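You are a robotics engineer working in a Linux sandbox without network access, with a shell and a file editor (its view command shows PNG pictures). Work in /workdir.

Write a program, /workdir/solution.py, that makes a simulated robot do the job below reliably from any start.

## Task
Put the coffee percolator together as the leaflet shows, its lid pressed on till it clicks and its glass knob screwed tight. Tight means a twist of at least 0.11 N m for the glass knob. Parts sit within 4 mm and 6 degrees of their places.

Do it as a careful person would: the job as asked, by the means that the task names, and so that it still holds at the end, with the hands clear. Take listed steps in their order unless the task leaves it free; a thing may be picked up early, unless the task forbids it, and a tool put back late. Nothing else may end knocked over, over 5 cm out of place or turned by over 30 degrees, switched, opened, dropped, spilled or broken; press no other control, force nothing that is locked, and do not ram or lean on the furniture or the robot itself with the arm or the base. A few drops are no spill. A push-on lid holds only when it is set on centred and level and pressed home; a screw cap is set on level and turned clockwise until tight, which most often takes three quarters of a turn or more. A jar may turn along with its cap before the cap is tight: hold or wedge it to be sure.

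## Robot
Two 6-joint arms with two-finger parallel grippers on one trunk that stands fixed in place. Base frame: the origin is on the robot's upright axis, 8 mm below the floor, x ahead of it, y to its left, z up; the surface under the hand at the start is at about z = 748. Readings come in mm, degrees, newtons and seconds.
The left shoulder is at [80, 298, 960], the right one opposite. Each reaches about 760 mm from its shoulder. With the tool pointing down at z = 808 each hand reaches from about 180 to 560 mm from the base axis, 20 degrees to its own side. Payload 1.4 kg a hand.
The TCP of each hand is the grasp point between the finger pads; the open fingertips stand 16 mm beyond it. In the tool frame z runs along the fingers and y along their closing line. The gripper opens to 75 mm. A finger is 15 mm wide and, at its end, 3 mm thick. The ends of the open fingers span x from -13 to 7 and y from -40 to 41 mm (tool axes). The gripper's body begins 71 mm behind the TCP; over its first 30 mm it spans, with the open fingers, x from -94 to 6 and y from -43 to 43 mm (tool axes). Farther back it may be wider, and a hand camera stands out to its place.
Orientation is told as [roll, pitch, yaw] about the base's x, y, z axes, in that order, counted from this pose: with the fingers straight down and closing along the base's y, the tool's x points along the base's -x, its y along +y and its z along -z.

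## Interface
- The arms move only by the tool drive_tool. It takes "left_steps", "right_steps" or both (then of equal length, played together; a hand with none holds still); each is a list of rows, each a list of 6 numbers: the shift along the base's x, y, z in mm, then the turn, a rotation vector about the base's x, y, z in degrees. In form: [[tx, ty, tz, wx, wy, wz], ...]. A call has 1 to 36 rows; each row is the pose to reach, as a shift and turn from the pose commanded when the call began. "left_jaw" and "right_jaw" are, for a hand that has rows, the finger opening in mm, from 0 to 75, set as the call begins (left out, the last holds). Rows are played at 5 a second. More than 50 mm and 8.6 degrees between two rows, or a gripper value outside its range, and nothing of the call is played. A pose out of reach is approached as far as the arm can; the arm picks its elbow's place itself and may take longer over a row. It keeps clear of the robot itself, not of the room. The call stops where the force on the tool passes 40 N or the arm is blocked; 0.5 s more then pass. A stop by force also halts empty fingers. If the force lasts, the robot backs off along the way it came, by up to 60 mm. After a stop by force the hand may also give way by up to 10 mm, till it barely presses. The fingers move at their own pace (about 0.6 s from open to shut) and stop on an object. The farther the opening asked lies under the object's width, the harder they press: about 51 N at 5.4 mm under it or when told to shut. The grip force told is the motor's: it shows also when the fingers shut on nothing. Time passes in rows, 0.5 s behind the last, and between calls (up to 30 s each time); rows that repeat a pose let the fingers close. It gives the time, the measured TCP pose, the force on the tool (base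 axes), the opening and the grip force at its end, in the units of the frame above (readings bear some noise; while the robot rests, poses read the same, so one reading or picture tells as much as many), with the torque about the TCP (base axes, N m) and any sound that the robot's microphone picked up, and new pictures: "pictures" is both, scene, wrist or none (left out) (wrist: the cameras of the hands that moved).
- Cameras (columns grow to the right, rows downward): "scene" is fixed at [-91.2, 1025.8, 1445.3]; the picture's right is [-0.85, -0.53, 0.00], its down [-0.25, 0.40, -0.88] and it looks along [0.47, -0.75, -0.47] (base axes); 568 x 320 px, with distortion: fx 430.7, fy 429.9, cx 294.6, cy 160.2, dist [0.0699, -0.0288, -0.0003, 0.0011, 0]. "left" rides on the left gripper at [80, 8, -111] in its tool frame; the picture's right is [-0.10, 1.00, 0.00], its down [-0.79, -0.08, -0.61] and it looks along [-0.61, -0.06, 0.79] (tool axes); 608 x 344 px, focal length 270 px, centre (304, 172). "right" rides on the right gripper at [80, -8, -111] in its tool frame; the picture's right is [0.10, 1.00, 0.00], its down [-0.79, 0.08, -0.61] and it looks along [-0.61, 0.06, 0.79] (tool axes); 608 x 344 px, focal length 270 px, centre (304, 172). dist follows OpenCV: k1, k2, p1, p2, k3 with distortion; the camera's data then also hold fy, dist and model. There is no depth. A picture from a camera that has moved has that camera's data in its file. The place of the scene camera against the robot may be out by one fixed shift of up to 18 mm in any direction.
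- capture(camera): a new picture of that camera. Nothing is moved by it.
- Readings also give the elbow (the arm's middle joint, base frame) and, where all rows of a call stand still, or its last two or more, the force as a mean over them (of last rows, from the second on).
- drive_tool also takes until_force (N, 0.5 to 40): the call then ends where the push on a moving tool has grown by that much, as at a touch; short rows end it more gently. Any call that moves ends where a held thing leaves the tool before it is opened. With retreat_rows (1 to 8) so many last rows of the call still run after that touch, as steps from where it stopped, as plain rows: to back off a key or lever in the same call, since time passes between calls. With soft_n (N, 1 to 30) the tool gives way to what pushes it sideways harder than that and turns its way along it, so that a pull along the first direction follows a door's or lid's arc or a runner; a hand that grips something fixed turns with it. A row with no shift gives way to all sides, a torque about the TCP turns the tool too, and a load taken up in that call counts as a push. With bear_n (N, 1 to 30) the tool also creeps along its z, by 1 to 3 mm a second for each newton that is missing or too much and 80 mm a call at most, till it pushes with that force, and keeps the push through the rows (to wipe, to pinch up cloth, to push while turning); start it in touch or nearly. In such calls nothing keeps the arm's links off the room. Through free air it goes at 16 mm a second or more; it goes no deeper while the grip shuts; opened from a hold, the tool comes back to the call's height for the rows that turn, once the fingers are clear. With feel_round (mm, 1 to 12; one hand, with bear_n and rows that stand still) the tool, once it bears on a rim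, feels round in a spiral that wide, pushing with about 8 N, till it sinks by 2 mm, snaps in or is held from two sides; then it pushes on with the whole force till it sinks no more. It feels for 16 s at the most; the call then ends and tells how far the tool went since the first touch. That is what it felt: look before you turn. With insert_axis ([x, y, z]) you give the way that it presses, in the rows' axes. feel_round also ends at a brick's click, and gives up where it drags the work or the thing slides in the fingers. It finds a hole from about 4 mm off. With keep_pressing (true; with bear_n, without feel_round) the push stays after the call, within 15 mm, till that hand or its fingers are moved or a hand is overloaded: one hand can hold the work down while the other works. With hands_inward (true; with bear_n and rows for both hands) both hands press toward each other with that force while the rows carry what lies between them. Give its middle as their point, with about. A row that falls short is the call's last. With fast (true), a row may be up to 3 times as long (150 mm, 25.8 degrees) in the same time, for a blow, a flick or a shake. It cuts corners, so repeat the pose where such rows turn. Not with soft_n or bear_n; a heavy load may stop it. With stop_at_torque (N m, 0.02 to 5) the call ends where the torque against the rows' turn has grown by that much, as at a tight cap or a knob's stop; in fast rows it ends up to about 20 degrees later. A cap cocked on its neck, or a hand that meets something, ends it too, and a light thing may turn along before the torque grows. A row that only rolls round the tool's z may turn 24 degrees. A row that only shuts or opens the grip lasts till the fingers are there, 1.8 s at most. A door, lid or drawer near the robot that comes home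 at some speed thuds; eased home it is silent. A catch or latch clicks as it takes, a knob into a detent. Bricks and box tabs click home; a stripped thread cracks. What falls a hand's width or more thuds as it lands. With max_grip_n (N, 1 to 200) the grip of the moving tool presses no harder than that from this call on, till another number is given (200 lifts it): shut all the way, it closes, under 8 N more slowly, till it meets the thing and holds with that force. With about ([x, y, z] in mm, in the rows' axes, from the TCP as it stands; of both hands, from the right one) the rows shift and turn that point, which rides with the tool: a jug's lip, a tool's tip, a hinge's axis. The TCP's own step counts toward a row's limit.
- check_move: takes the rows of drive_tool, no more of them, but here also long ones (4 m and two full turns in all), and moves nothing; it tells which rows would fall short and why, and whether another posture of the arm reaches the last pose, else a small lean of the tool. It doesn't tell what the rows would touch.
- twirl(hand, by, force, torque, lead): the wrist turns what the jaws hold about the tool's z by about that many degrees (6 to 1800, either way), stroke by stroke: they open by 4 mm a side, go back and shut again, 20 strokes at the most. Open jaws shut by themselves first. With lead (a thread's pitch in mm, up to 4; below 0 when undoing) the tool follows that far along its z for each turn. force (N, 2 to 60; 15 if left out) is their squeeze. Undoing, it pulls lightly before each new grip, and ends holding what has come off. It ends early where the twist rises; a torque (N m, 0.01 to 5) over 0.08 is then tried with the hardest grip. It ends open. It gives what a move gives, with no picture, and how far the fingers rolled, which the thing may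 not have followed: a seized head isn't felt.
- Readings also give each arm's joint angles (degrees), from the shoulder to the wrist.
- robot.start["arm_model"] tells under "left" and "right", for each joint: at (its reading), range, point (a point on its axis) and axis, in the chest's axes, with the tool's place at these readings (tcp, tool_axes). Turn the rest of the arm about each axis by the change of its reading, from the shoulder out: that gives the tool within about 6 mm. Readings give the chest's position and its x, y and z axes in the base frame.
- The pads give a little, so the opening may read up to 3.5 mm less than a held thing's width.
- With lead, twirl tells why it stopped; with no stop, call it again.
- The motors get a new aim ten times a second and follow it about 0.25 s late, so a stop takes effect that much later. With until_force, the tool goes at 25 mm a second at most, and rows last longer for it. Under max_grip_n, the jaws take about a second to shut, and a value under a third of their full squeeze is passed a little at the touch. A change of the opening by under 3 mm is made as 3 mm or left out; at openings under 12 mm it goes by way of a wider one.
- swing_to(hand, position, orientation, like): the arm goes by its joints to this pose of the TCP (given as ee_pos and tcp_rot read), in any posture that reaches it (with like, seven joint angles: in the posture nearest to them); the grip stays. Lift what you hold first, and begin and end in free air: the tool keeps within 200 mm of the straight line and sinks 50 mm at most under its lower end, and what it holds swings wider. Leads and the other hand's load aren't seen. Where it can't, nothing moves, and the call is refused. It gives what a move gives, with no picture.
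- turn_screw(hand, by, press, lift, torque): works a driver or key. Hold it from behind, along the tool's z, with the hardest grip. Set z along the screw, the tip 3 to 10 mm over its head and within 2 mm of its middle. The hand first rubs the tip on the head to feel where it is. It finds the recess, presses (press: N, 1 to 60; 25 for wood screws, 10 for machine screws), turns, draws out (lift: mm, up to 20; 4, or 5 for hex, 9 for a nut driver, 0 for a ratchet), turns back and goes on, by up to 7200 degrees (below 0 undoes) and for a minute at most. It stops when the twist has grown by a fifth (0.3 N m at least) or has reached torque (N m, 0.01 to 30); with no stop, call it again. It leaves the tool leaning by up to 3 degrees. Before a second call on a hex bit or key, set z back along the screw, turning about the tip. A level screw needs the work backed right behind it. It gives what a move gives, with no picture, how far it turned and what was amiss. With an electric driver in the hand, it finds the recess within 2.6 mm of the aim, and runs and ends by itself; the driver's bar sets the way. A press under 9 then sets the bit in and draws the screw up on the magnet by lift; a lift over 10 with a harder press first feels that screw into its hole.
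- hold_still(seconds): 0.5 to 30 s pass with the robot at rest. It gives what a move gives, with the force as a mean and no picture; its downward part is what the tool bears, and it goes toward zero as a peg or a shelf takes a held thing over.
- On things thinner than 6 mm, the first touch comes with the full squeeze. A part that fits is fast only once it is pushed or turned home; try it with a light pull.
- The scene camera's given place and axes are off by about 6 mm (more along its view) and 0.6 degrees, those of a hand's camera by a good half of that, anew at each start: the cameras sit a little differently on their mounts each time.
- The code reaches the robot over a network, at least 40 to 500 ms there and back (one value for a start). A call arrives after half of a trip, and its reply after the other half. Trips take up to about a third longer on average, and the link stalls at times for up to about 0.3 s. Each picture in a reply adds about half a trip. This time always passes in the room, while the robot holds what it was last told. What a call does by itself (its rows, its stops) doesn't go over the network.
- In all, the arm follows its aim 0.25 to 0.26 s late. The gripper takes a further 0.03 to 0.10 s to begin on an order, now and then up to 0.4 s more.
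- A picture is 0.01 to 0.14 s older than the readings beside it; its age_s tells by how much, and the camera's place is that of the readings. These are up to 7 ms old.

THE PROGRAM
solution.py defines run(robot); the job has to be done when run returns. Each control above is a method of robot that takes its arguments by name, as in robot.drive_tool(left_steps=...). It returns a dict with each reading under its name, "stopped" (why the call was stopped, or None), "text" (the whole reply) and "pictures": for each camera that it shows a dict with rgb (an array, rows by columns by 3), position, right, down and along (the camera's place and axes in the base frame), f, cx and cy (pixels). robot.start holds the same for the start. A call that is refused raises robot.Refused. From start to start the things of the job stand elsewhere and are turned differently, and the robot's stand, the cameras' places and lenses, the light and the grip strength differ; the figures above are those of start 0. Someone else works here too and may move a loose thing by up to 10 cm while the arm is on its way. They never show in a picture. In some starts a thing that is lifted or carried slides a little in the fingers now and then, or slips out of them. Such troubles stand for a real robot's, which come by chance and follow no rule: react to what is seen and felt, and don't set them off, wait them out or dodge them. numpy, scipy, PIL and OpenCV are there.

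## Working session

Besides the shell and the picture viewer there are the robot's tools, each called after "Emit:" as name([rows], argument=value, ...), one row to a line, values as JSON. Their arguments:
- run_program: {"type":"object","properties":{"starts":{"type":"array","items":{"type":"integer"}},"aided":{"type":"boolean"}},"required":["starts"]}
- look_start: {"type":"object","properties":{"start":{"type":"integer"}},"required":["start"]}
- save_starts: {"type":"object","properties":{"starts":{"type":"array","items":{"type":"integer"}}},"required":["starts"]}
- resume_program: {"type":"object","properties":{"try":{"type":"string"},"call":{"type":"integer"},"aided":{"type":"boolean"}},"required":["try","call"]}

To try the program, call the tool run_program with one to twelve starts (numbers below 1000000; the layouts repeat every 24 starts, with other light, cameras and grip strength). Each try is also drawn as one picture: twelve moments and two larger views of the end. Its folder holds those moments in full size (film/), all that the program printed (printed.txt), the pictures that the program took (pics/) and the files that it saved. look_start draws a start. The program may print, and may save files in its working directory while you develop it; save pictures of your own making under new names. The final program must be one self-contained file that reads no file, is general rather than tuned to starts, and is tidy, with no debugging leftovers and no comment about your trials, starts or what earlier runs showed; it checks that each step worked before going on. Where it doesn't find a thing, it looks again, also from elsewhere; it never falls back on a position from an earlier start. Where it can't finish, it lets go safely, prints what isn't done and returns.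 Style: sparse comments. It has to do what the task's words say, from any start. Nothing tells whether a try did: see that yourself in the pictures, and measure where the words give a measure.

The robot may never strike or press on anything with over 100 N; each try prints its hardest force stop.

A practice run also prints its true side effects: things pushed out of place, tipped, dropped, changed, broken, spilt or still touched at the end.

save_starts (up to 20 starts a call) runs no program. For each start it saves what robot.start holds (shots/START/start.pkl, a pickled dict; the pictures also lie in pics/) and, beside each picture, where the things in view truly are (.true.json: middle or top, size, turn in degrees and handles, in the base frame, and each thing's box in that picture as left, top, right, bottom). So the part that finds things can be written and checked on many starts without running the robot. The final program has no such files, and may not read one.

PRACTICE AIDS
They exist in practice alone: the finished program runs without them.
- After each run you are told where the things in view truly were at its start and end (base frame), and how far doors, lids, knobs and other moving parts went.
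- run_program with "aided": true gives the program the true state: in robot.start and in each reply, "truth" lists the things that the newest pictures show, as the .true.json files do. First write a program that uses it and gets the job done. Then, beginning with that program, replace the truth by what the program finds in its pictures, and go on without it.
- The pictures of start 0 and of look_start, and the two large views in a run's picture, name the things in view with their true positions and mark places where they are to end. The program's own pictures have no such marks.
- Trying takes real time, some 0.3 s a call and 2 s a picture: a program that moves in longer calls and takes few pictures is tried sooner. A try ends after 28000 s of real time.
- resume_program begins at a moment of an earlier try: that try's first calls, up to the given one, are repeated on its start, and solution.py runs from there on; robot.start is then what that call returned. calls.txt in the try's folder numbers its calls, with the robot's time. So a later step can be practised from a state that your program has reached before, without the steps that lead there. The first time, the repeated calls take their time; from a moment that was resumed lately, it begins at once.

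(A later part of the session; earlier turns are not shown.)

```bash
cd /workdir && cat mod/70*
```

```text
# ---------------------------------------------------------------- putting it together

LID_LEAN = 5.0
TIGHT = 0.18
TRIAL_SHIFTS = np.array([(0, 0), (0, 0), (1, 0), (-1, 0), (0, 1), (0, -1), (2, 0), (-2, 0), (0, 2), (0, -2)])


class Assembler(Worker):
    def __init__(self, robot):
        super().__init__(robot)
        self.done, self.fetched = [], set()
        self.axis = np.zeros(3)
        self.clicked = False

    @property
    def pot_foot(self):
        return self.scene.things[POT].foot

    def watch(self, arm, *poses):
        """Posts the other hand where it sees the pot from the side while this one works through the poses."""
        helper, busy = self.other(arm), space_taken(arm, self.bulk(arm, 60), *poses)
        pitch = 40 if self.hold and self.hold.shape is SPRING else 27
        post = lookout(self.scene, helper, self.pot_foot + POT_HEIGHT * UP, busy, bearing(self.pot_foot - arm.root), pitch)
        self.travel(helper, post, 75, right_of_way=False)

    def see_pot(self, arm, cover=()):
        """Pictures from both hands, brought into line by the pot, and the pot where this arm's readings put it."""
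        views, pots = [self.look(arm), self.look(self.other(arm))], []
        for view in views:
            pot = Thing(CLOSED_POT if LID in self.done else POT, pose(self.pot_foot), (3, 3, 2, 0.4, 0.4, 1), False, POT_HEIGHT)
            if view.arm is not arm or len(view.outline(pot, cover)[0]) > 90:
                seek([view], pot, cover)
                if quality(fit([view], [pot], 0, cover, slack=0.01), pot) < 0.4:
                    show(view, [pot], 'nopot')  # DEV
                    raise Setback("the pot is not where it was")
                pots.append(pot)
        views[0].station.slack = (0.01,) * 6
        views[1].shift(pots[0].top - pots[-1].top)
        self.scene.things[POT] = Thing(POT, pose((*(pots[0].top + pots[-1].top)[:2] / 2, self.scene.table)))
        return views, pots[0]

    def trace_spring(self, views, pot):
        hold = self.hold
        views[1].backdrop, hold.backdrop = hold.backdrop, hold.backdrop or views[1]
        held = hold.guess(hold.as_taken, 3, 3, 2)
        seek(views, held, [pot])
        report(self, 'held', views, pot, held, [])  # DEV
        return held

    def trace_edges(self, views, pot):
        hold = self.hold
        held, slid = hold.guess(hold.Z, 3, 3, 4), hold.guess(hold.Z, 6, 12, 12)
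        held.expected = hold.arm.tool @ hold.as_taken
        seek(views, held, [pot])
        found = fit(views, [pot, held], 0)
        if quality(found, held) < 0.5:
            seek(views, slid, [pot])
            if quality(fit(views, [pot, slid], 0), slid) > quality(found, held) + 0.12:
                held, hold.as_taken = slid, inv(views[0].tool) @ slid.X
            found = fit(views, [pot, held], 0)
        report(self, 'held', views, pot, held, found)  # DEV
        return held if quality(found, held) > 0.35 else None

    def see_held(self):
        """The pot and the held part, which may have slid in the fingers."""
        hold = self.hold
        views, pot = self.see_pot(hold.arm, [Thing(hold.shape, hold.arm.tool @ hold.Z)])
        held = (self.trace_spring if hold.shape is SPRING else self.trace_edges)(views, pot)
        if not hold.firm or held is None:
            raise Setback(f"the {hold.shape.name} has slipped")
        hold.Z = inv(views[0].tool) @ held.X
        return pot, held

    def see_seated(self, arm, shape, height=0):
        """The pot, the part in or on it, and the stem."""
        axis = self.axis * (HANDLING[shape].meets == STEM_TIP or shape is STEM)
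        seat = pose(axis + max(height, HANDLING[shape].sits) * UP)
        views, pot = self.see_pot(arm, [Thing(shape, shifted(seat, self.pot_foot))])
        stem = Thing(STEM, pot.X @ pose(self.axis + HANDLING[STEM].sits * UP), (3, 3, 0.7, 0.2, 0.2, 1), False, STEM.height)
        below = [Thing(other, pot.X @ pose(self.axis + HANDLING[other].sits * UP)) for other in self.done[1:]]
        results, lean = [], 250 / shape.radius
        for rise, slack in ((0, (2, 2, 2, 1, 1, 1)), *((rise, (4, 4, 5, lean, lean, 1)) for rise in range(5, 45, 12))):
            part = stem if shape is STEM else Thing(shape, shifted(pot.X @ seat, rise * UP), slack, False, shape.height / 2)
            others = [pot] if shape is STEM else [pot, stem, *below]
            seek(views, part, others)
            found = fit(views, [part], 0, others, slack=0.01)
            results.append((quality(found, part) * (apply(inv(pot.X), part.foot)[2] > HANDLING[shape].sits - 4.5), part))
            report(self, 'seat', views, pot, part, found)  # DEV
            if results[-1][0] > 0.6:
                break
        match, part = max(results, key=first)
        if match < 0.45:
            raise Setback(f"the {shape.name} is not to be seen in its place")
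        if shape is FILTER:
            seek(views, stem, [pot, part, *below])
            found = fit(views, [stem], 0, [pot, part, *below], slack=0.01)
            report(self, 'stem', views, pot, stem, found)  # DEV
        elif shape in (BASKET, PLATE) and part.top[2] < stem.top[2]:
            stem.X = shifted(stem.X, (part.top - stem.top) * (1, 1, 0))
        self.axis = apply(inv(pot.X), stem.top) * (1, 1, 0)
        return pot, part, stem

    def look_in(self):
        """Brings the better placed hand over the pot, as upright as it can be, and returns its arm."""
        foot = self.pot_foot
        arm = min(self.arms, key=lambda arm: max(norm((foot - arm.root)[:2]), 500) + norm(foot - arm.tool[:3, 3]) / 100)
        poses = pose(foot + (self.scene.crown_top + 35) * UP, (0, 0, bearing(foot - arm.root))) @ UPRIGHT_GRASPS
        X = poses[np.argmin(strain(arm, poses) + PITCHES / 2)]
        self.travel(arm, X)
        self.watch(arm, X, shifted(X, -70 * UP))
        arm.grip(60)
        return arm

    def straddle(self, arm, place, opening):
        X = grasp_pose(place, bearing(place - arm.root), tilt(arm.tool @ DOWNWARD))
        arm.grip(opening)
        arm.move(X, step=12)
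        arm.nudge(X, FINGERTIP, (0.8, 0.8, 1.2, 1, 1, 6))

    def retake(self, arm, thing, height, lift):
        """Grips a part again that is in or on the pot."""
        handling, aside = HANDLING[thing.shape], direction(bearing(thing.foot - arm.root) + 90)
        self.straddle(arm, apply(thing.X, height * UP) + handling.wall * aside, handling.width + 16)
        return self.lift(arm, thing, arm.tool, height, lift * UP)

    def tamp_ring(self, arm, pot, ring):
        """Pushes a wedged ring down with the fingertips, as near to its high side as the neck allows."""
        out = direction(bearing(pot.foot - arm.root))
        ahead = max(-out @ unit(ring.X[:3, 2] * (1, 1, 0)), -0.5)
        place = apply(pot.X, (HANDLING[RING].sits + RING.height + 24) * UP) + 18.5 * ahead * out
        self.straddle(arm, place, 34 * np.sqrt(1 - ahead ** 2))
        arm.move(shifted(arm.tool, -25 * UP), step=5, free=False)
        say(' tamp', ahead); [show(self.look(a), [], 'tamp') for a in self.arms]  # DEV

    def align(self, aim, gap=6.0, lean=0.0):
        """Holds the part's foot that far over a point of the pot, on the line along which the shoulder lowers it."""
        hold, arm = self.hold, self.hold.arm
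        for _ in range(6):
            pot, held = self.see_held()
            rising = hold.rising
            goal = within_reach(arm, hold.tool_for(apply(pot.X, aim) + gap * rising, lean=lean), hold.foot, 8, 4)
            error, askew = apply(goal, hold.foot) - held.foot, twist(goal @ inv(arm.tool))[3:5]
            if norm(error - error[2] * rising) < 0.75 and abs(error[2]) < 2.5 and norm(askew) < 2:
                break
            if norm(error) > 12:
                arm.move(goal, step=10)
            arm.nudge(goal, hold.foot, (0.45, 0.45, 2, 1.2, 1.2, 8))
        return pot, gap - error[2]

    def dip(self, depth):
        """Lowers the part by the shoulder alone, so that no other joint slips."""
        arm = self.hold.arm
        turn = -depth / arm.levers(arm.q, self.hold.foot)[2, 1]
        arm.follow(arm.q + np.outer((1 / 3, 2 / 3, 1), turn * (JOINTS == 1)), free=False)

    def engage(self, aim, depth):
        """Slips the held part over a tip in the pot, and makes sure that it went on by this depth."""
        hold = self.hold
        axes = direction(bearing(self.pot_foot - hold.arm.root) + np.array([0, 90]))
        for trial in aim + 1.3 * TRIAL_SHIFTS @ axes:
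            gap = self.align(trial, 4 + depth / 2)[1]
            self.dip(gap + depth + 5)
            pot, held = self.see_held()
            offset = apply(inv(pot.X), held.foot) - trial
            if offset[2] < -depth and norm(offset[:2]) < 6:
                return pot
            self.dip(min(offset[2], 0) - 8)
        raise Setback(f"the {hold.shape.name} does not go on")

    def put_stem(self, hold):
        pot = self.see_held()[0]
        above, inside = (hold.tool_for(apply(pot.X, height * UP)) for height in (160, 9))
        hold.arm.move(above, inside, step=15)
        self.stand_stem(self.see_pot(hold.arm)[1], np.zeros(3))

    def stand_stem(self, pot, aim):
        hold = self.hold
        hold.arm.nudge(hold.tool_for(pot.top + aim + (4 - POT_HEIGHT) * UP + 4 * hold.rising), hold.foot, (0.5, 0.5, 2, 1, 1, 8))
        self.dip(6)
        self.axis = np.zeros(3)

    def thread(self, hold):
        if hold.shape is FILTER:
            self.align(self.axis + STEM_TIP * UP)
            self.dip(12)
            pot = self.engage(self.axis + TUBE_TOP * UP, 3)
        else:
            pot = self.engage(self.axis + STEM_TIP * UP, 8 if hold.shape is SPRING else 3.5)
        self.fetched.add(hold.shape)
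        hold.arm.move(hold.tool_for(apply(pot.X, self.axis + HANDLING[hold.shape].let_go * UP)), step=6, free=False)

    def ease_off(self, force):
        arm = self.hold.arm
        arm.play([arm.q + arm.lead_for(arm.q, FINGERTIP, -force * share * UP) for share in (0.6, 0.3, 0)])

    def put_lid(self, hold):
        """Dips the near side of the skirt in first, draws it against the wall, levels the lid and presses."""
        arm, out = hold.arm, direction(bearing(self.pot_foot - hold.arm.root))
        pot, gap = self.align(2.5 * out + POT_HEIGHT * UP, 10, LID_LEAN)
        self.body.heard = ""
        self.dip(gap + 3)
        steps = [hold.tool_for(apply(pot.X, height * UP), lean=lean) for height, lean in ((146, 4), (142, 0))]
        arm.move(*steps, step=4, push=(hold.foot, -1.2 * out - 3 * UP))
        q, hold.taken_at = arm.q, arm.tool
        for force in (10, 16, 22, 28, 34):
            arm.play([q + arm.lead_for(q, FINGERTIP, -(force - less) * UP) for less in (4, 2, 0, 0)])
            say(' press', force, self.body.reply[arm.name + '_ft_force'], self.body.heard)  # DEV
            if "snap" in self.body.heard or "click" in self.body.heard:
                self.clicked = True
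                break
        self.ease_off(force)

    def put_ring(self, hold):
        self.engage(HANDLING[hold.shape].meets * UP, 1.5)

    def put_knob(self, hold):
        self.dip(self.align(HANDLING[hold.shape].meets * UP, 5)[1] + 7)

    def put_in(self, hold):
        arm, handling = hold.arm, HANDLING[hold.shape]
        above, inside = (hold.tool_for(self.pot_foot + height * UP) for height in (self.scene.crown_top + 25, handling.let_go))
        self.travel(arm, above, then=[inside])
        self.watch(arm, above, inside)
        checkpoint(self, 'over pot')  # DEV
        {STEM: self.put_stem, LID: self.put_lid, RING: self.put_ring, KNOB: self.put_knob}.get(hold.shape, self.thread)(hold)
        self.scene.crown_top = max(self.scene.crown_top, handling.let_go + hold.shape.height + 2)
        if hold.shape is not KNOB:
            self.let_go()

    def settle(self, shape):
        """Checks that the part sits in its place and the stem in the middle, and mends what doesn't."""
        if shape is SPRING:  # It lies too deep to be seen, but the basket's height tells that it is there.
            shape = STEM
        handling, aim = HANDLING[shape], np.zeros(3)
        for attempt in range(6):
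            arm = self.look_in()
            pot, part, stem = self.see_seated(arm, shape)
            seat = inv(pot.X) @ part.X
            amiss = any(np.greater((seat[2, 3] - handling.sits, tilt(seat)), (3, 7) if shape is RING else (5.5, 4)))
            if amiss and shape is RING and norm(seat[:2, 3]) < 7:
                self.tamp_ring(arm, pot, part)
            elif amiss or (shape is LID and not self.clicked):
                self.put_in(self.retake(arm, part, handling.grips[0], 8))
            elif handling.sits < HANDLING[LID].sits and norm(self.axis) > (1.5 if shape is STEM else 2.3) + 0.15 * attempt:
                aim = (aim - 0.6 * self.axis) * (attempt > 0)
                self.retake(arm, stem, 144, 5)
                self.stand_stem(pot, aim)
                self.let_go()
            else:
                return
        raise Setback(f"the {shape.name} does not sit right")

    def twist_knob(self, angle, force=6):
        """Turns the held knob clockwise about its own axis while pressing on it. Returns the torque that is read."""
        hold, arm = self.hold, self.hold.arm
        axis = pose(apply(arm.tool, hold.foot))
        poses = [axis @ pose(turn=-turn * UP) @ inv(axis) @ arm.tool for turn in np.linspace(0, angle, 3 + angle // 5)]
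        aims = arm.led(np.array([arm.q, *(q for X in poses[1:] if (q := arm.joints_for(X)) is not None)]))[0]
        aims = [arm.q, *aims, aims[-1], aims[-1]]
        arm.play([q + arm.lead_for(q, hold.foot, -min(force, 14 + 14 * row) * UP) for row, q in enumerate(aims)])
        say(' twist', angle, force, self.body.reply[arm.name + '_wrist_torque'], self.body.reply[arm.name + '_ft_force'])  # DEV
        return arm.torque

    def tighten(self, enough):
        """Twists a little further, bearing down ever harder so that the pot doesn't turn along."""
        for force in (16, 22, 28):
            torque = self.twist_knob(6, force)
            self.ease_off(force)
            if torque > enough:
                return True
        return False

    def screw_tight(self):
        hold, arm = self.hold, self.hold.arm
        hold.taken_at, foot = arm.tool, apply(arm.tool, hold.foot)
        turns = [turn for turn in range(45, -46, -15) if abs(turn) < 20 or strain(arm, hold.tool_for(foot, turn)) < 10]
        self.watch(arm, *(hold.tool_for(foot, turn) for turn in turns))
        pot, knob = self.see_held()
        now, torques, stiff = 0, [], False
        for _ in range(1100 // (turns[0] - turns[-1])):
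            height = apply(inv(pot.X), knob.foot)[2]
            for turn in [turn for turn in turns if turn < now and (height < HANDLING[KNOB].sits + 2.5 or turn in (0, turns[-1]))]:
                if not stiff:
                    torques.append(self.twist_knob(now - turn))
                elif self.tighten(np.median(torques) + TIGHT):
                    self.let_go(17)
                    return
                now, stiff = turn, not stiff and torques[-1] > np.median(torques) + TIGHT / 2
            self.let_go(17)
            foot = apply(arm.tool, hold.foot)
            turns = [turn for turn in turns if turn < 20 or arm.joints_for(hold.tool_for(foot, turn)) is not None]
            now = turns[0]
            arm.move(*(hold.tool_for(foot, turn) for turn in turns[-2::-1]), step=100)
            pot, knob, _ = self.see_seated(arm, KNOB, height)
            arm.nudge(hold.tool_for(knob.foot + 1.5 * UP, now), hold.foot, (1, 1, 1.5, 2, 2, 8))
            arm.grip(0, HANDLING[KNOB].force)
            self.hold = hold
        raise Setback("the knob does not get tight")

    def fit_part(self, shape, again):
        if shape in self.scene.things:
            if again and self.done:
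                self.settle(self.done[-1])
            hold = self.fetch(shape)
            if shape is not SPRING:
                self.fetched.add(shape)
            self.put_in(hold)
        elif self.hold:  # DEV
            self.put_in(self.hold)  # DEV
        if shape not in self.fetched:
            raise Setback(f"the {shape.name} was not found")
        if shape is KNOB:
            if self.hold is None:
                arm = self.look_in()
                self.retake(arm, self.see_seated(arm, KNOB)[1], HANDLING[KNOB].grips[0], 0)
            self.screw_tight()
        checkpoint(self, 'settle')  # DEV
        self.settle(shape)

    def stand_pot(self):
        if not self.rearrange(POT, 12) and self.clear_way(POT, grasps(self.scene, POT, self.pot_foot)):
            self.rearrange(POT, 12)

    def assemble(self):
        for shape in (POT, *PARTS):
            if shape in self.done or shape is POT and self.fetched: continue  # DEV
            for attempt, swing in enumerate((0, 0, -14, 12, -7)):
                try:
                    if attempt or not self.scene.things:
                        self.free_hands()
                        self.survey(set(SEARCH_ORDER) - set(self.done) - (self.fetched & {SPRING}), swing)
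                    checkpoint(self, shape.name)  # DEV
                    if shape is POT:
                        self.stand_pot()
                    else:
                        self.fit_part(shape, attempt > 0)
                        self.done.append(shape)
                    break
                except (Setback, np.linalg.LinAlgError) as trouble:
                    print(f"Setback: {trouble}")
                    say('SETBACK', trouble)  # DEV
            else:
                return

    def withdraw(self):
        for _ in range(2):
            with suppress(Setback):
                self.free_hands()
        for arm in self.far_hand_last():
            with suppress(Setback):
                if self.hold:
                    self.let_go()
                self.park(arm)


def run(robot):
    assembler = Assembler(robot)
    assembler.assemble()
    assembler.withdraw()
    missing = [shape.name for shape in PARTS if shape not in assembler.done]
    print("Not fitted: " + ", ".join(missing) if missing else "The percolator is assembled.")
    finish(assembler)  # DEV
```

```bash
cd /workdir && cat mod/50*
```

```text
# ---------------------------------------------------------------- planning

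FINGERTIP, PAD = np.array([6.8, 0, 15.5]), np.array([1, 0, 8])
BACK = pose((0, 0, -55))
PITCHES = np.r_[15:45:3, 45:54:1.5, 54:60:0.75, 60:90:3]
STEM_TIP, TUBE_TOP, NECK_TOP = 161.0, 129.0, 180.0
RELAY_COST = 45
ARMS_APART = 55


@dataclass
class Handling:
    """How a part is gripped: across its middle, or by a wall at some radius.

    Meets, let_go and sits are heights of its foot above the pot's.
    """
    grips: tuple
    width: float
    force: float
    steepest: float
    meets: float
    let_go: float
    sits: float
    wall: float = 0
    fallen_grips: tuple = ()


HANDLING = {
    POT: Handling((128, 133, 138), 16, 200, 0, 0, 0, 0, wall=54),
    STEM: Handling((128,), 12, 40, 54, 150, 4, 4, fallen_grips=(128, 95, 35)),
    SPRING: Handling((9, 12), 15, 15, 50, STEM_TIP, 122, 70, fallen_grips=(10,)),
    BASKET: Handling((18, 26), 15, 40, 50, STEM_TIP, 118, 90),
    FILTER: Handling((13, 22), 22, 30, 45, STEM_TIP, 108, 93),
    PLATE: Handling((5, 7), 22, 40, 50, STEM_TIP, 137, 130),
    LID: Handling((22, 27), 26, 40, 36, 150, 142, 142),
    RING: Handling((4,), 6, 15, 36, NECK_TOP, 176, 162, wall=17.2, fallen_grips=(4,)),
    KNOB: Handling((3.5, 8), 41, 25, 36, NECK_TOP, 178, 170.1, fallen_grips=(7,)),
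}


def filled(pieces):
    points = np.vstack([(piece[:, None] * s + piece * (1 - s)).reshape(-1, 3) for piece in pieces for s in (0.17, 0.33, 0.5)])
    return thinned(np.vstack([*pieces, points]))


def thinned(points):
    return points[np.unique(np.round(points / 14), axis=0, return_index=True)[1]]


@lru_cache
def hand_points(opening):
    return filled([*hand_pieces(opening), *CAMERA_PIECES, grid((-80, -8), (-36, 36), (-275, -200))])


def forearm_points(arm, X):
    elbow, wrist = (frame[:3, 3] for frame in chain(arm.side, solve_joints(arm.side, X)[0])[2:4])
    aside = 30 * direction(bearing(wrist - elbow) + 90)
    return np.vstack([np.linspace(elbow, wrist, 10) - 35 * UP + side * aside for side in (-1, 0, 1)])


def strain(arm, X):
    """A cost for poses near or past the arm's limits."""
    errors = arm.errors.reshape(7, 6)
    q = solve_joints(arm.side, shifted(X, -errors[0, :3]))[0] - (errors[:6, 3:] * JOINT_AXES).sum(1)
    stretch = solve_joints(arm.side, X)[1] - np.clip(direction(q[..., 0]) @ errors[0, :3], -8, 3)
    camera = (X @ arm.mount)[..., :3, 3] - errors[0, :3]
    past = np.max([np.maximum(JOINT_LOW - q, q - JOINT_HIGH).max(-1) * 4, stretch - FULL_STRETCH, 200 - stretch,
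                   np.minimum(TRUNK_FRONT - camera[..., 0], TRUNK_TOP - camera[..., 2])], 0)
    return np.maximum(past + 24, 0) ** 2 / 40 + IMPOSSIBLE * (past > 0)


def grasp_pose(place, heading, pitch):
    X = tool_pose((0, 0, 0), heading, pitch)
    return shifted(X, place - apply(X, FINGERTIP) - 1.5 * ramp(pitch, 50, 27) * direction(heading))


def within_reach(arm, X, pivot=FINGERTIP, most=3, spare=0):
    """Leans the tool a little about the pivot if the elbow would otherwise not have this many degrees to spare."""
    leaning = (X @ pose(pivot, (0, -lean, 0)) @ pose(-pivot) for lean in np.arange(0, most + 0.1, 0.5))
    return next((Y for Y in leaning if (q := arm.joints_for(Y)) is not None and q[2] > JOINT_LOW[2] + spare), X)


def stages(poses):
    return [between(A, B, s) for A, B in zip(poses, poses[1:]) for s in np.linspace(0, 1, 2 + int(distance(A, B) / 25))[1:]]


def sweep(points, *poses):
    return np.vstack([apply(X, points) for X in stages(poses)])


def space_taken(arm, points, *poses):
    return thinned(np.vstack([part for X in (poses[0], *stages(poses)) for part in (apply(X, points), forearm_points(arm, X))]))


def way_up(arm, X, points, posts, level):
    """The cost and end of the best straight way from X to where the hand and its load are above this level."""
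    rise = level - apply(X, points)[:, 2].min()
    if rise <= 0:
        return 0, X
    inward = bearing(arm.root - X[:3, 3])
    options = []
    for back, aside in [(0, 0), *product((25, 60, 100, 160), (0, -50, 50))]:
        end = shifted(X, rise * UP + back * direction(inward + aside))
        cost = 3 * strain(arm, end) + back / 50
        if cost < IMPOSSIBLE:
            cost += nearness(gap_to(sweep(points, X, end), posts))
        options.append((cost, end))
        if cost < 4:
            break
    return min(options, key=first)


def route(scene, arm, start, goal, points, heights=(), but=()):
    """The cost and poses of a way that leads over everything, or at one of the given heights if that is clear."""
    posts = scene.posts(but)
    options = []
    for level in (*np.add(scene.table, heights), max(posts[1:, 3].max(initial=0), scene.table + 160) + 30):
        (up, A), (down, B) = (way_up(arm, X, points, posts, level) for X in (start, goal))
        across = sweep(points, A, B)
        sway = 4 + 8 * norm(A[2, :3] - B[2, :3])
        cost = up + down + nearness(gap_to(across, posts) - sway) + scene.strangeness(across) + (level - scene.table) / 30
        cost += strain(arm, between(A, B, 0.5)) + IMPOSSIBLE * (across[:, 2].min() < scene.table + 10)
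        options.append((cost, [X for X in (A, B) if X is not start and X is not goal] + [goal]))
    return min(options, key=first)


def work_costs(arm, shape, pot_foot):
    """For each pitch, the cost of putting the part into a pot that stands there."""
    handling = HANDLING[shape]
    X = pose(pot_foot + handling.grips[0] * UP, (0, 0, bearing(pot_foot - arm.root))) @ UPRIGHT_GRASPS
    costs = sum(strain(arm, shifted(X, height * UP)) for height in (handling.let_go, max(handling.meets, STEM_TIP) + 32))
    return costs + IMPOSSIBLE * (PITCHES > handling.steepest)


UPRIGHT_GRASPS = np.array([grasp_pose(np.zeros(3), 0, pitch) for pitch in PITCHES])


@dataclass(eq=False)
class Grasp:
    arm: Arm
    X: np.ndarray
    pitch: int
    height: float
    cost: float
    points: np.ndarray
    jaw: float
    pull: np.ndarray = None


@lru_cache
def approach_points(shape):
    return thinned(np.vstack([hand_points(HANDLING[shape].width + 22) - (0, 0, back) for back in (0, 22, 44, 66)]))


def grounding(scene, X):
    gap = apply(X, np.vstack([CAMERA_PIECES[0], HAND_PIECES[0], FINGER_PIECES[2]]))[:, 2].min() - scene.table
    return max(10 - gap, 0) ** 2 / 4 + IMPOSSIBLE * (gap < 1)


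def grasp_at(scene, shape, arm, X, pitch, height, cost):
    points = np.vstack([apply(X, approach_points(shape)), forearm_points(arm, X)])
    cost += grounding(scene, X) + scene.strangeness(points)
    low = points[points[:, 2] < max(scene.table + 230, X[2, 3])]
    return Grasp(arm, X, pitch, height, cost, low, HANDLING[shape].width + 22)


def fallen_poses(scene, thing, height, end):
    """Costs and poses for gripping a lying part, heading to its top (end 0) or foot (180) and leaning away from its foot."""
    handling, axis = HANDLING[thing.shape], thing.X[:3, 2]
    fingers = np.vstack(hand_pieces(handling.width + 22)[:2]) + (0, 0, 3)
    skews = (0, -25, 25) if thing.shape is SPRING else (0,)
    for side, aside, roll, pitch in product({-handling.wall, handling.wall}, skews, span(90, 15), range(-38, 60, 6)):
        X = pose(apply(thing.X, height * UP), roll * axis) @ tool_pose((0, 0, 0), bearing(axis) + end + aside, pitch)
        X = X @ pose((0, side, 0) - PAD)
        slope, too_low = abs(X[2, 1]), max(scene.table + 2 - apply(X, fingers)[:, 2].min(), 0)
        if slope < 0.55 and too_low < 5:
            yield abs(aside) / 3 + 20 * slope + too_low + (58 - pitch if end else pitch + 38), shifted(X, too_low * UP)


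def fallen_grasps(scene, thing, arm, height, end):
    options = []
    for cost, X in fallen_poses(scene, thing, height, end):
        cost += 2 * strain(arm, np.array([X, X @ BACK])).max()
        if cost < IMPOSSIBLE:
            grasp = grasp_at(scene, thing.shape, arm, X, 0, height, cost)
            if thing.shape is STEM:
                grasp.cost += nearness(hands_gap(grasp.points, apply(thing.X, STEM.hull[STEM.hull[:, 2] < 10])) - 3)
            line_of_sight = apply(X, np.linspace(arm.mount[:3, 3], PAD, 10)[:-3])
            options.append(replace(grasp, points=np.vstack([grasp.points, line_of_sight])))
    return sorted(options, key=lambda grasp: grasp.cost)


def far_grasps(scene, shape, foot):
    """Rolled on its side the hand reaches farther. It pinches the spring, and pulls other parts by their hole."""
    options = []
    rolls = (30, 38, 46, 54) if shape is SPRING else (60, 80)
    for arm, aside, roll, side, pitch in product(scene.arms, span(24, 12), rolls, (-1, 1), range(44, 78, 2)):
        heading = bearing(foot - arm.root)
        X = tool_pose((0, 0, 0), heading + aside, pitch) @ pose(turn=side * roll * UP)
        if shape is SPRING:
            height, jaw, pull, target = 12, 28, None, 4 * X[2, 1] * X[:3, 1]
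        else:
            height, jaw, pull, target = shape.height + 2, 0, -55 * direction(heading), 3 * direction(heading)
        X = shifted(X, foot + height * UP + target - apply(X, FINGERTIP))
        if (cost := 2 * strain(arm, X) + 2 * pitch + abs(aside) / 3 + roll * (shape is SPRING)) < IMPOSSIBLE:
            grasp = grasp_at(scene, shape, arm, X, -1, height, cost)
            points = grasp.points if pull is None else np.vstack([grasp.points, grasp.points + pull])
            options.append(replace(grasp, points=points, jaw=jaw, pull=pull))
    return options


def grasps(scene, shape, foot):
    """All ways to get at a part that stands there, cheapest first."""
    handling = HANDLING[shape]
    options = []
    for arm, aside, height, side in product(scene.arms, span(60, 12), handling.grips, {-handling.wall, handling.wall}):
        heading = bearing(foot - arm.root) + aside
        poses = pose(foot + height * UP + side * direction(heading + 90), (0, 0, heading)) @ UPRIGHT_GRASPS
        costs = (abs(PITCHES - (40 if shape in (POT, STEM) else 24)) / 6) ** 1.5 + (aside / 25) ** 2
        costs += 2 * np.maximum(strain(arm, poses), strain(arm, poses @ BACK))
        costs += 3 * (height - handling.grips[0]) + max(-arm.side * foot[1], 0) / 30
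        if shape is POT:
            wall_spanned = (POT_HEIGHT - height) * np.tan(PITCHES * RAD)
            costs += IMPOSSIBLE * ((wall_spanned > 33) | (abs(np.cos((heading - scene.handle) * RAD)) < 0.55))
        options += [grasp_at(scene, shape, arm, poses[k], k, height, costs[k]) for k in np.flatnonzero(costs < IMPOSSIBLE)]
    if shape not in (POT, STEM, KNOB) and all(grasp.cost > 2 * RELAY_COST for grasp in options):
        options = far_grasps(scene, shape, foot) or options
    return sorted((grasp for grasp in options if grasp.cost < IMPOSSIBLE), key=lambda grasp: grasp.cost)


def best_grasp(options, shape, posts, pot_foot=None):
    """The cheapest grasp among the posts, and its cost. Given the pot's place, it must also serve to put the part in."""
    best, work = (IMPOSSIBLE, None), {}
    for grasp in options:
        cost = grasp.cost
        if cost >= best[0]:
            break
        if pot_foot is not None:
            if grasp.arm not in work:
                work[grasp.arm] = work_costs(grasp.arm, shape, pot_foot)
            cost += work[grasp.arm][grasp.pitch]
        if cost < best[0]:
            best = min(best, (cost + nearness(gap_to(grasp.points, posts)), grasp), key=first)
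    return best


class Outlook:
    """Rates how hard the rest of the job would be with one thing standing elsewhere."""

    def __init__(self, scene, moved):
        self.scene, self.moved = scene, moved
        self.parts = [shape for shape in PARTS if shape in scene.things or shape is moved]
        self.options, self.posts = {}, {}
        for i, shape in enumerate(self.parts):
            self.posts[shape] = scene.posts([moved, *self.parts[:i + 1]])
            if shape is not moved:
                options = grasps(scene, shape, scene.things[shape].foot)
                for grasp in options:
                    grasp.cost += min(nearness(gap_to(grasp.points, self.posts[shape])), 2 * RELAY_COST)
                self.options[shape] = sorted(options, key=lambda grasp: grasp.cost)

    def reach_cost(self, places):
        near, far = np.sort([norm((places - arm.root)[..., :2], axis=-1) for arm in self.scene.arms], 0)
        cost = np.maximum(abs(near - 420) - 50, 0) ** 2 / 300
        return cost + np.maximum(far - 540, 0) ** 2 / (600 if self.moved is POT else 6000)

    def cost(self, foot, turn=0):
        own = self.scene.posts_of(self.moved, foot, turn)
        pot_foot = foot if self.moved is POT else self.scene.things[POT].foot
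        total = self.reach_cost(foot)
        for shape in self.parts:
            if shape is self.moved:
                return total + best_grasp(grasps(self.scene, shape, foot), shape, self.posts[shape], pot_foot)[0]
            effort = best_grasp(self.options[shape], shape, own, pot_foot)[0]
            if effort > RELAY_COST:
                effort = min(effort, RELAY_COST + best_grasp(self.options[shape], shape, own)[0], 300)
            total += effort
        return total

    def free_places(self, arm, count):
        places, posts = self.scene.places(10), self.scene.posts([self.moved])
        places = places[norm((places - arm.root)[:, :2], axis=1) < 670]
        gap = (norm(places[:, None, :2] - posts[:, :2], axis=2) - posts[:, 2]).min(1) - self.moved.radius
        room = self.scene.room_at(places) - self.moved.radius
        costs = self.reach_cost(places) + np.maximum(70 - gap, 0) ** 2 / 100 + np.maximum(45 - room, 0) ** 2 / 60
        return peaks(places, (gap > 14) * (room > 8) / (1 + costs), count, 25 if self.moved is POT else 50)


def stand_for(outlook, start, hold):
    """The best place to set down a held thing: its cost, the poses that lead to just above it, and the turn."""
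    scene, shape, arm, Z = outlook.scene, hold.shape, hold.arm, hold.Z
    held = start @ Z
    body = np.vstack([shape.hull, apply(pose(turn=(0, 0, scene.handle - bearing(held[:3, 0]))), np.vstack([HANDLE, SPOUT]))])
    points = np.vstack([hand_points(HANDLING[shape].width + 22), apply(Z, body if shape is POT else shape.hull)])
    posts, options = scene.posts([shape]), []
    for foot in outlook.free_places(arm, 40 if shape is POT else 12):
        later = None
        for cost, aside, lean in hold.stances():
            heading = bearing(foot - arm.root) + aside
            down, turn = pose(foot, (0, 0, heading)) @ shape.leaning(lean) @ inv(Z), heading - bearing(held[:3, 0])
            X = shifted(down, 14 * UP)
            near = np.vstack([apply(down, points), apply(down @ BACK, hand_points(50))])
            cost += strain(arm, np.array([X, down @ BACK])).max() + grounding(scene, down)
            cost += nearness(gap_to(near, posts)) + scene.strangeness(near)
            if cost < IMPOSSIBLE:
                later = outlook.cost(foot, turn) if later is None or shape is POT else later
                options.append((cost + later + norm(foot - held[:3, 3]) / 60, X, turn))
    best = (3 * IMPOSSIBLE, None, 0)
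    for cost, X, turn in sorted(options, key=first)[:40]:
        if cost < best[0]:
            way, poses = route(scene, arm, start, X, points, (14, 60), [shape])
            best = min(best, (cost + way, poses, turn), key=first)
    return best


def looking_at(arm, target, heading, pitch, away):
    X = tool_pose((0, 0, 0), heading, pitch)
    return shifted(X, target - apply(X @ arm.mount, away * unit(np.array([0, -0.12, 1]))))


def hands_gap(points, others):
    return cKDTree(others).query(points, distance_upper_bound=200)[0].min()


def lookout(scene, arm, target, busy, heading_of_other, best_pitch):
    """A pose from which this arm sees the target well and from the side, clear of the other arm's points."""
    points, posts = hand_points(75), scene.posts()
    options = []
    for aside, pitch, away in product(span(45, 15), (20, 30, 40), (250, 280, 320, 370, 430)):
        heading = bearing(target - arm.root) + aside
        X = looking_at(arm, target, heading, pitch, away)
        cost = strain(arm, X) + away / 20 + abs(pitch - best_pitch) / 3 + abs(aside) / 20
        cost += 20 * np.cos((heading - heading_of_other) * RAD) ** 2
        if cost < min(options, key=first, default=[IMPOSSIBLE])[0]:
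            cost += nearness(gap_to(apply(X, points), posts) - 12)
            cost += nearness(hands_gap(space_taken(arm, points, X), busy) - ARMS_APART + 10)
        options.append((cost, X))
    return min(options, key=first)[1]
```

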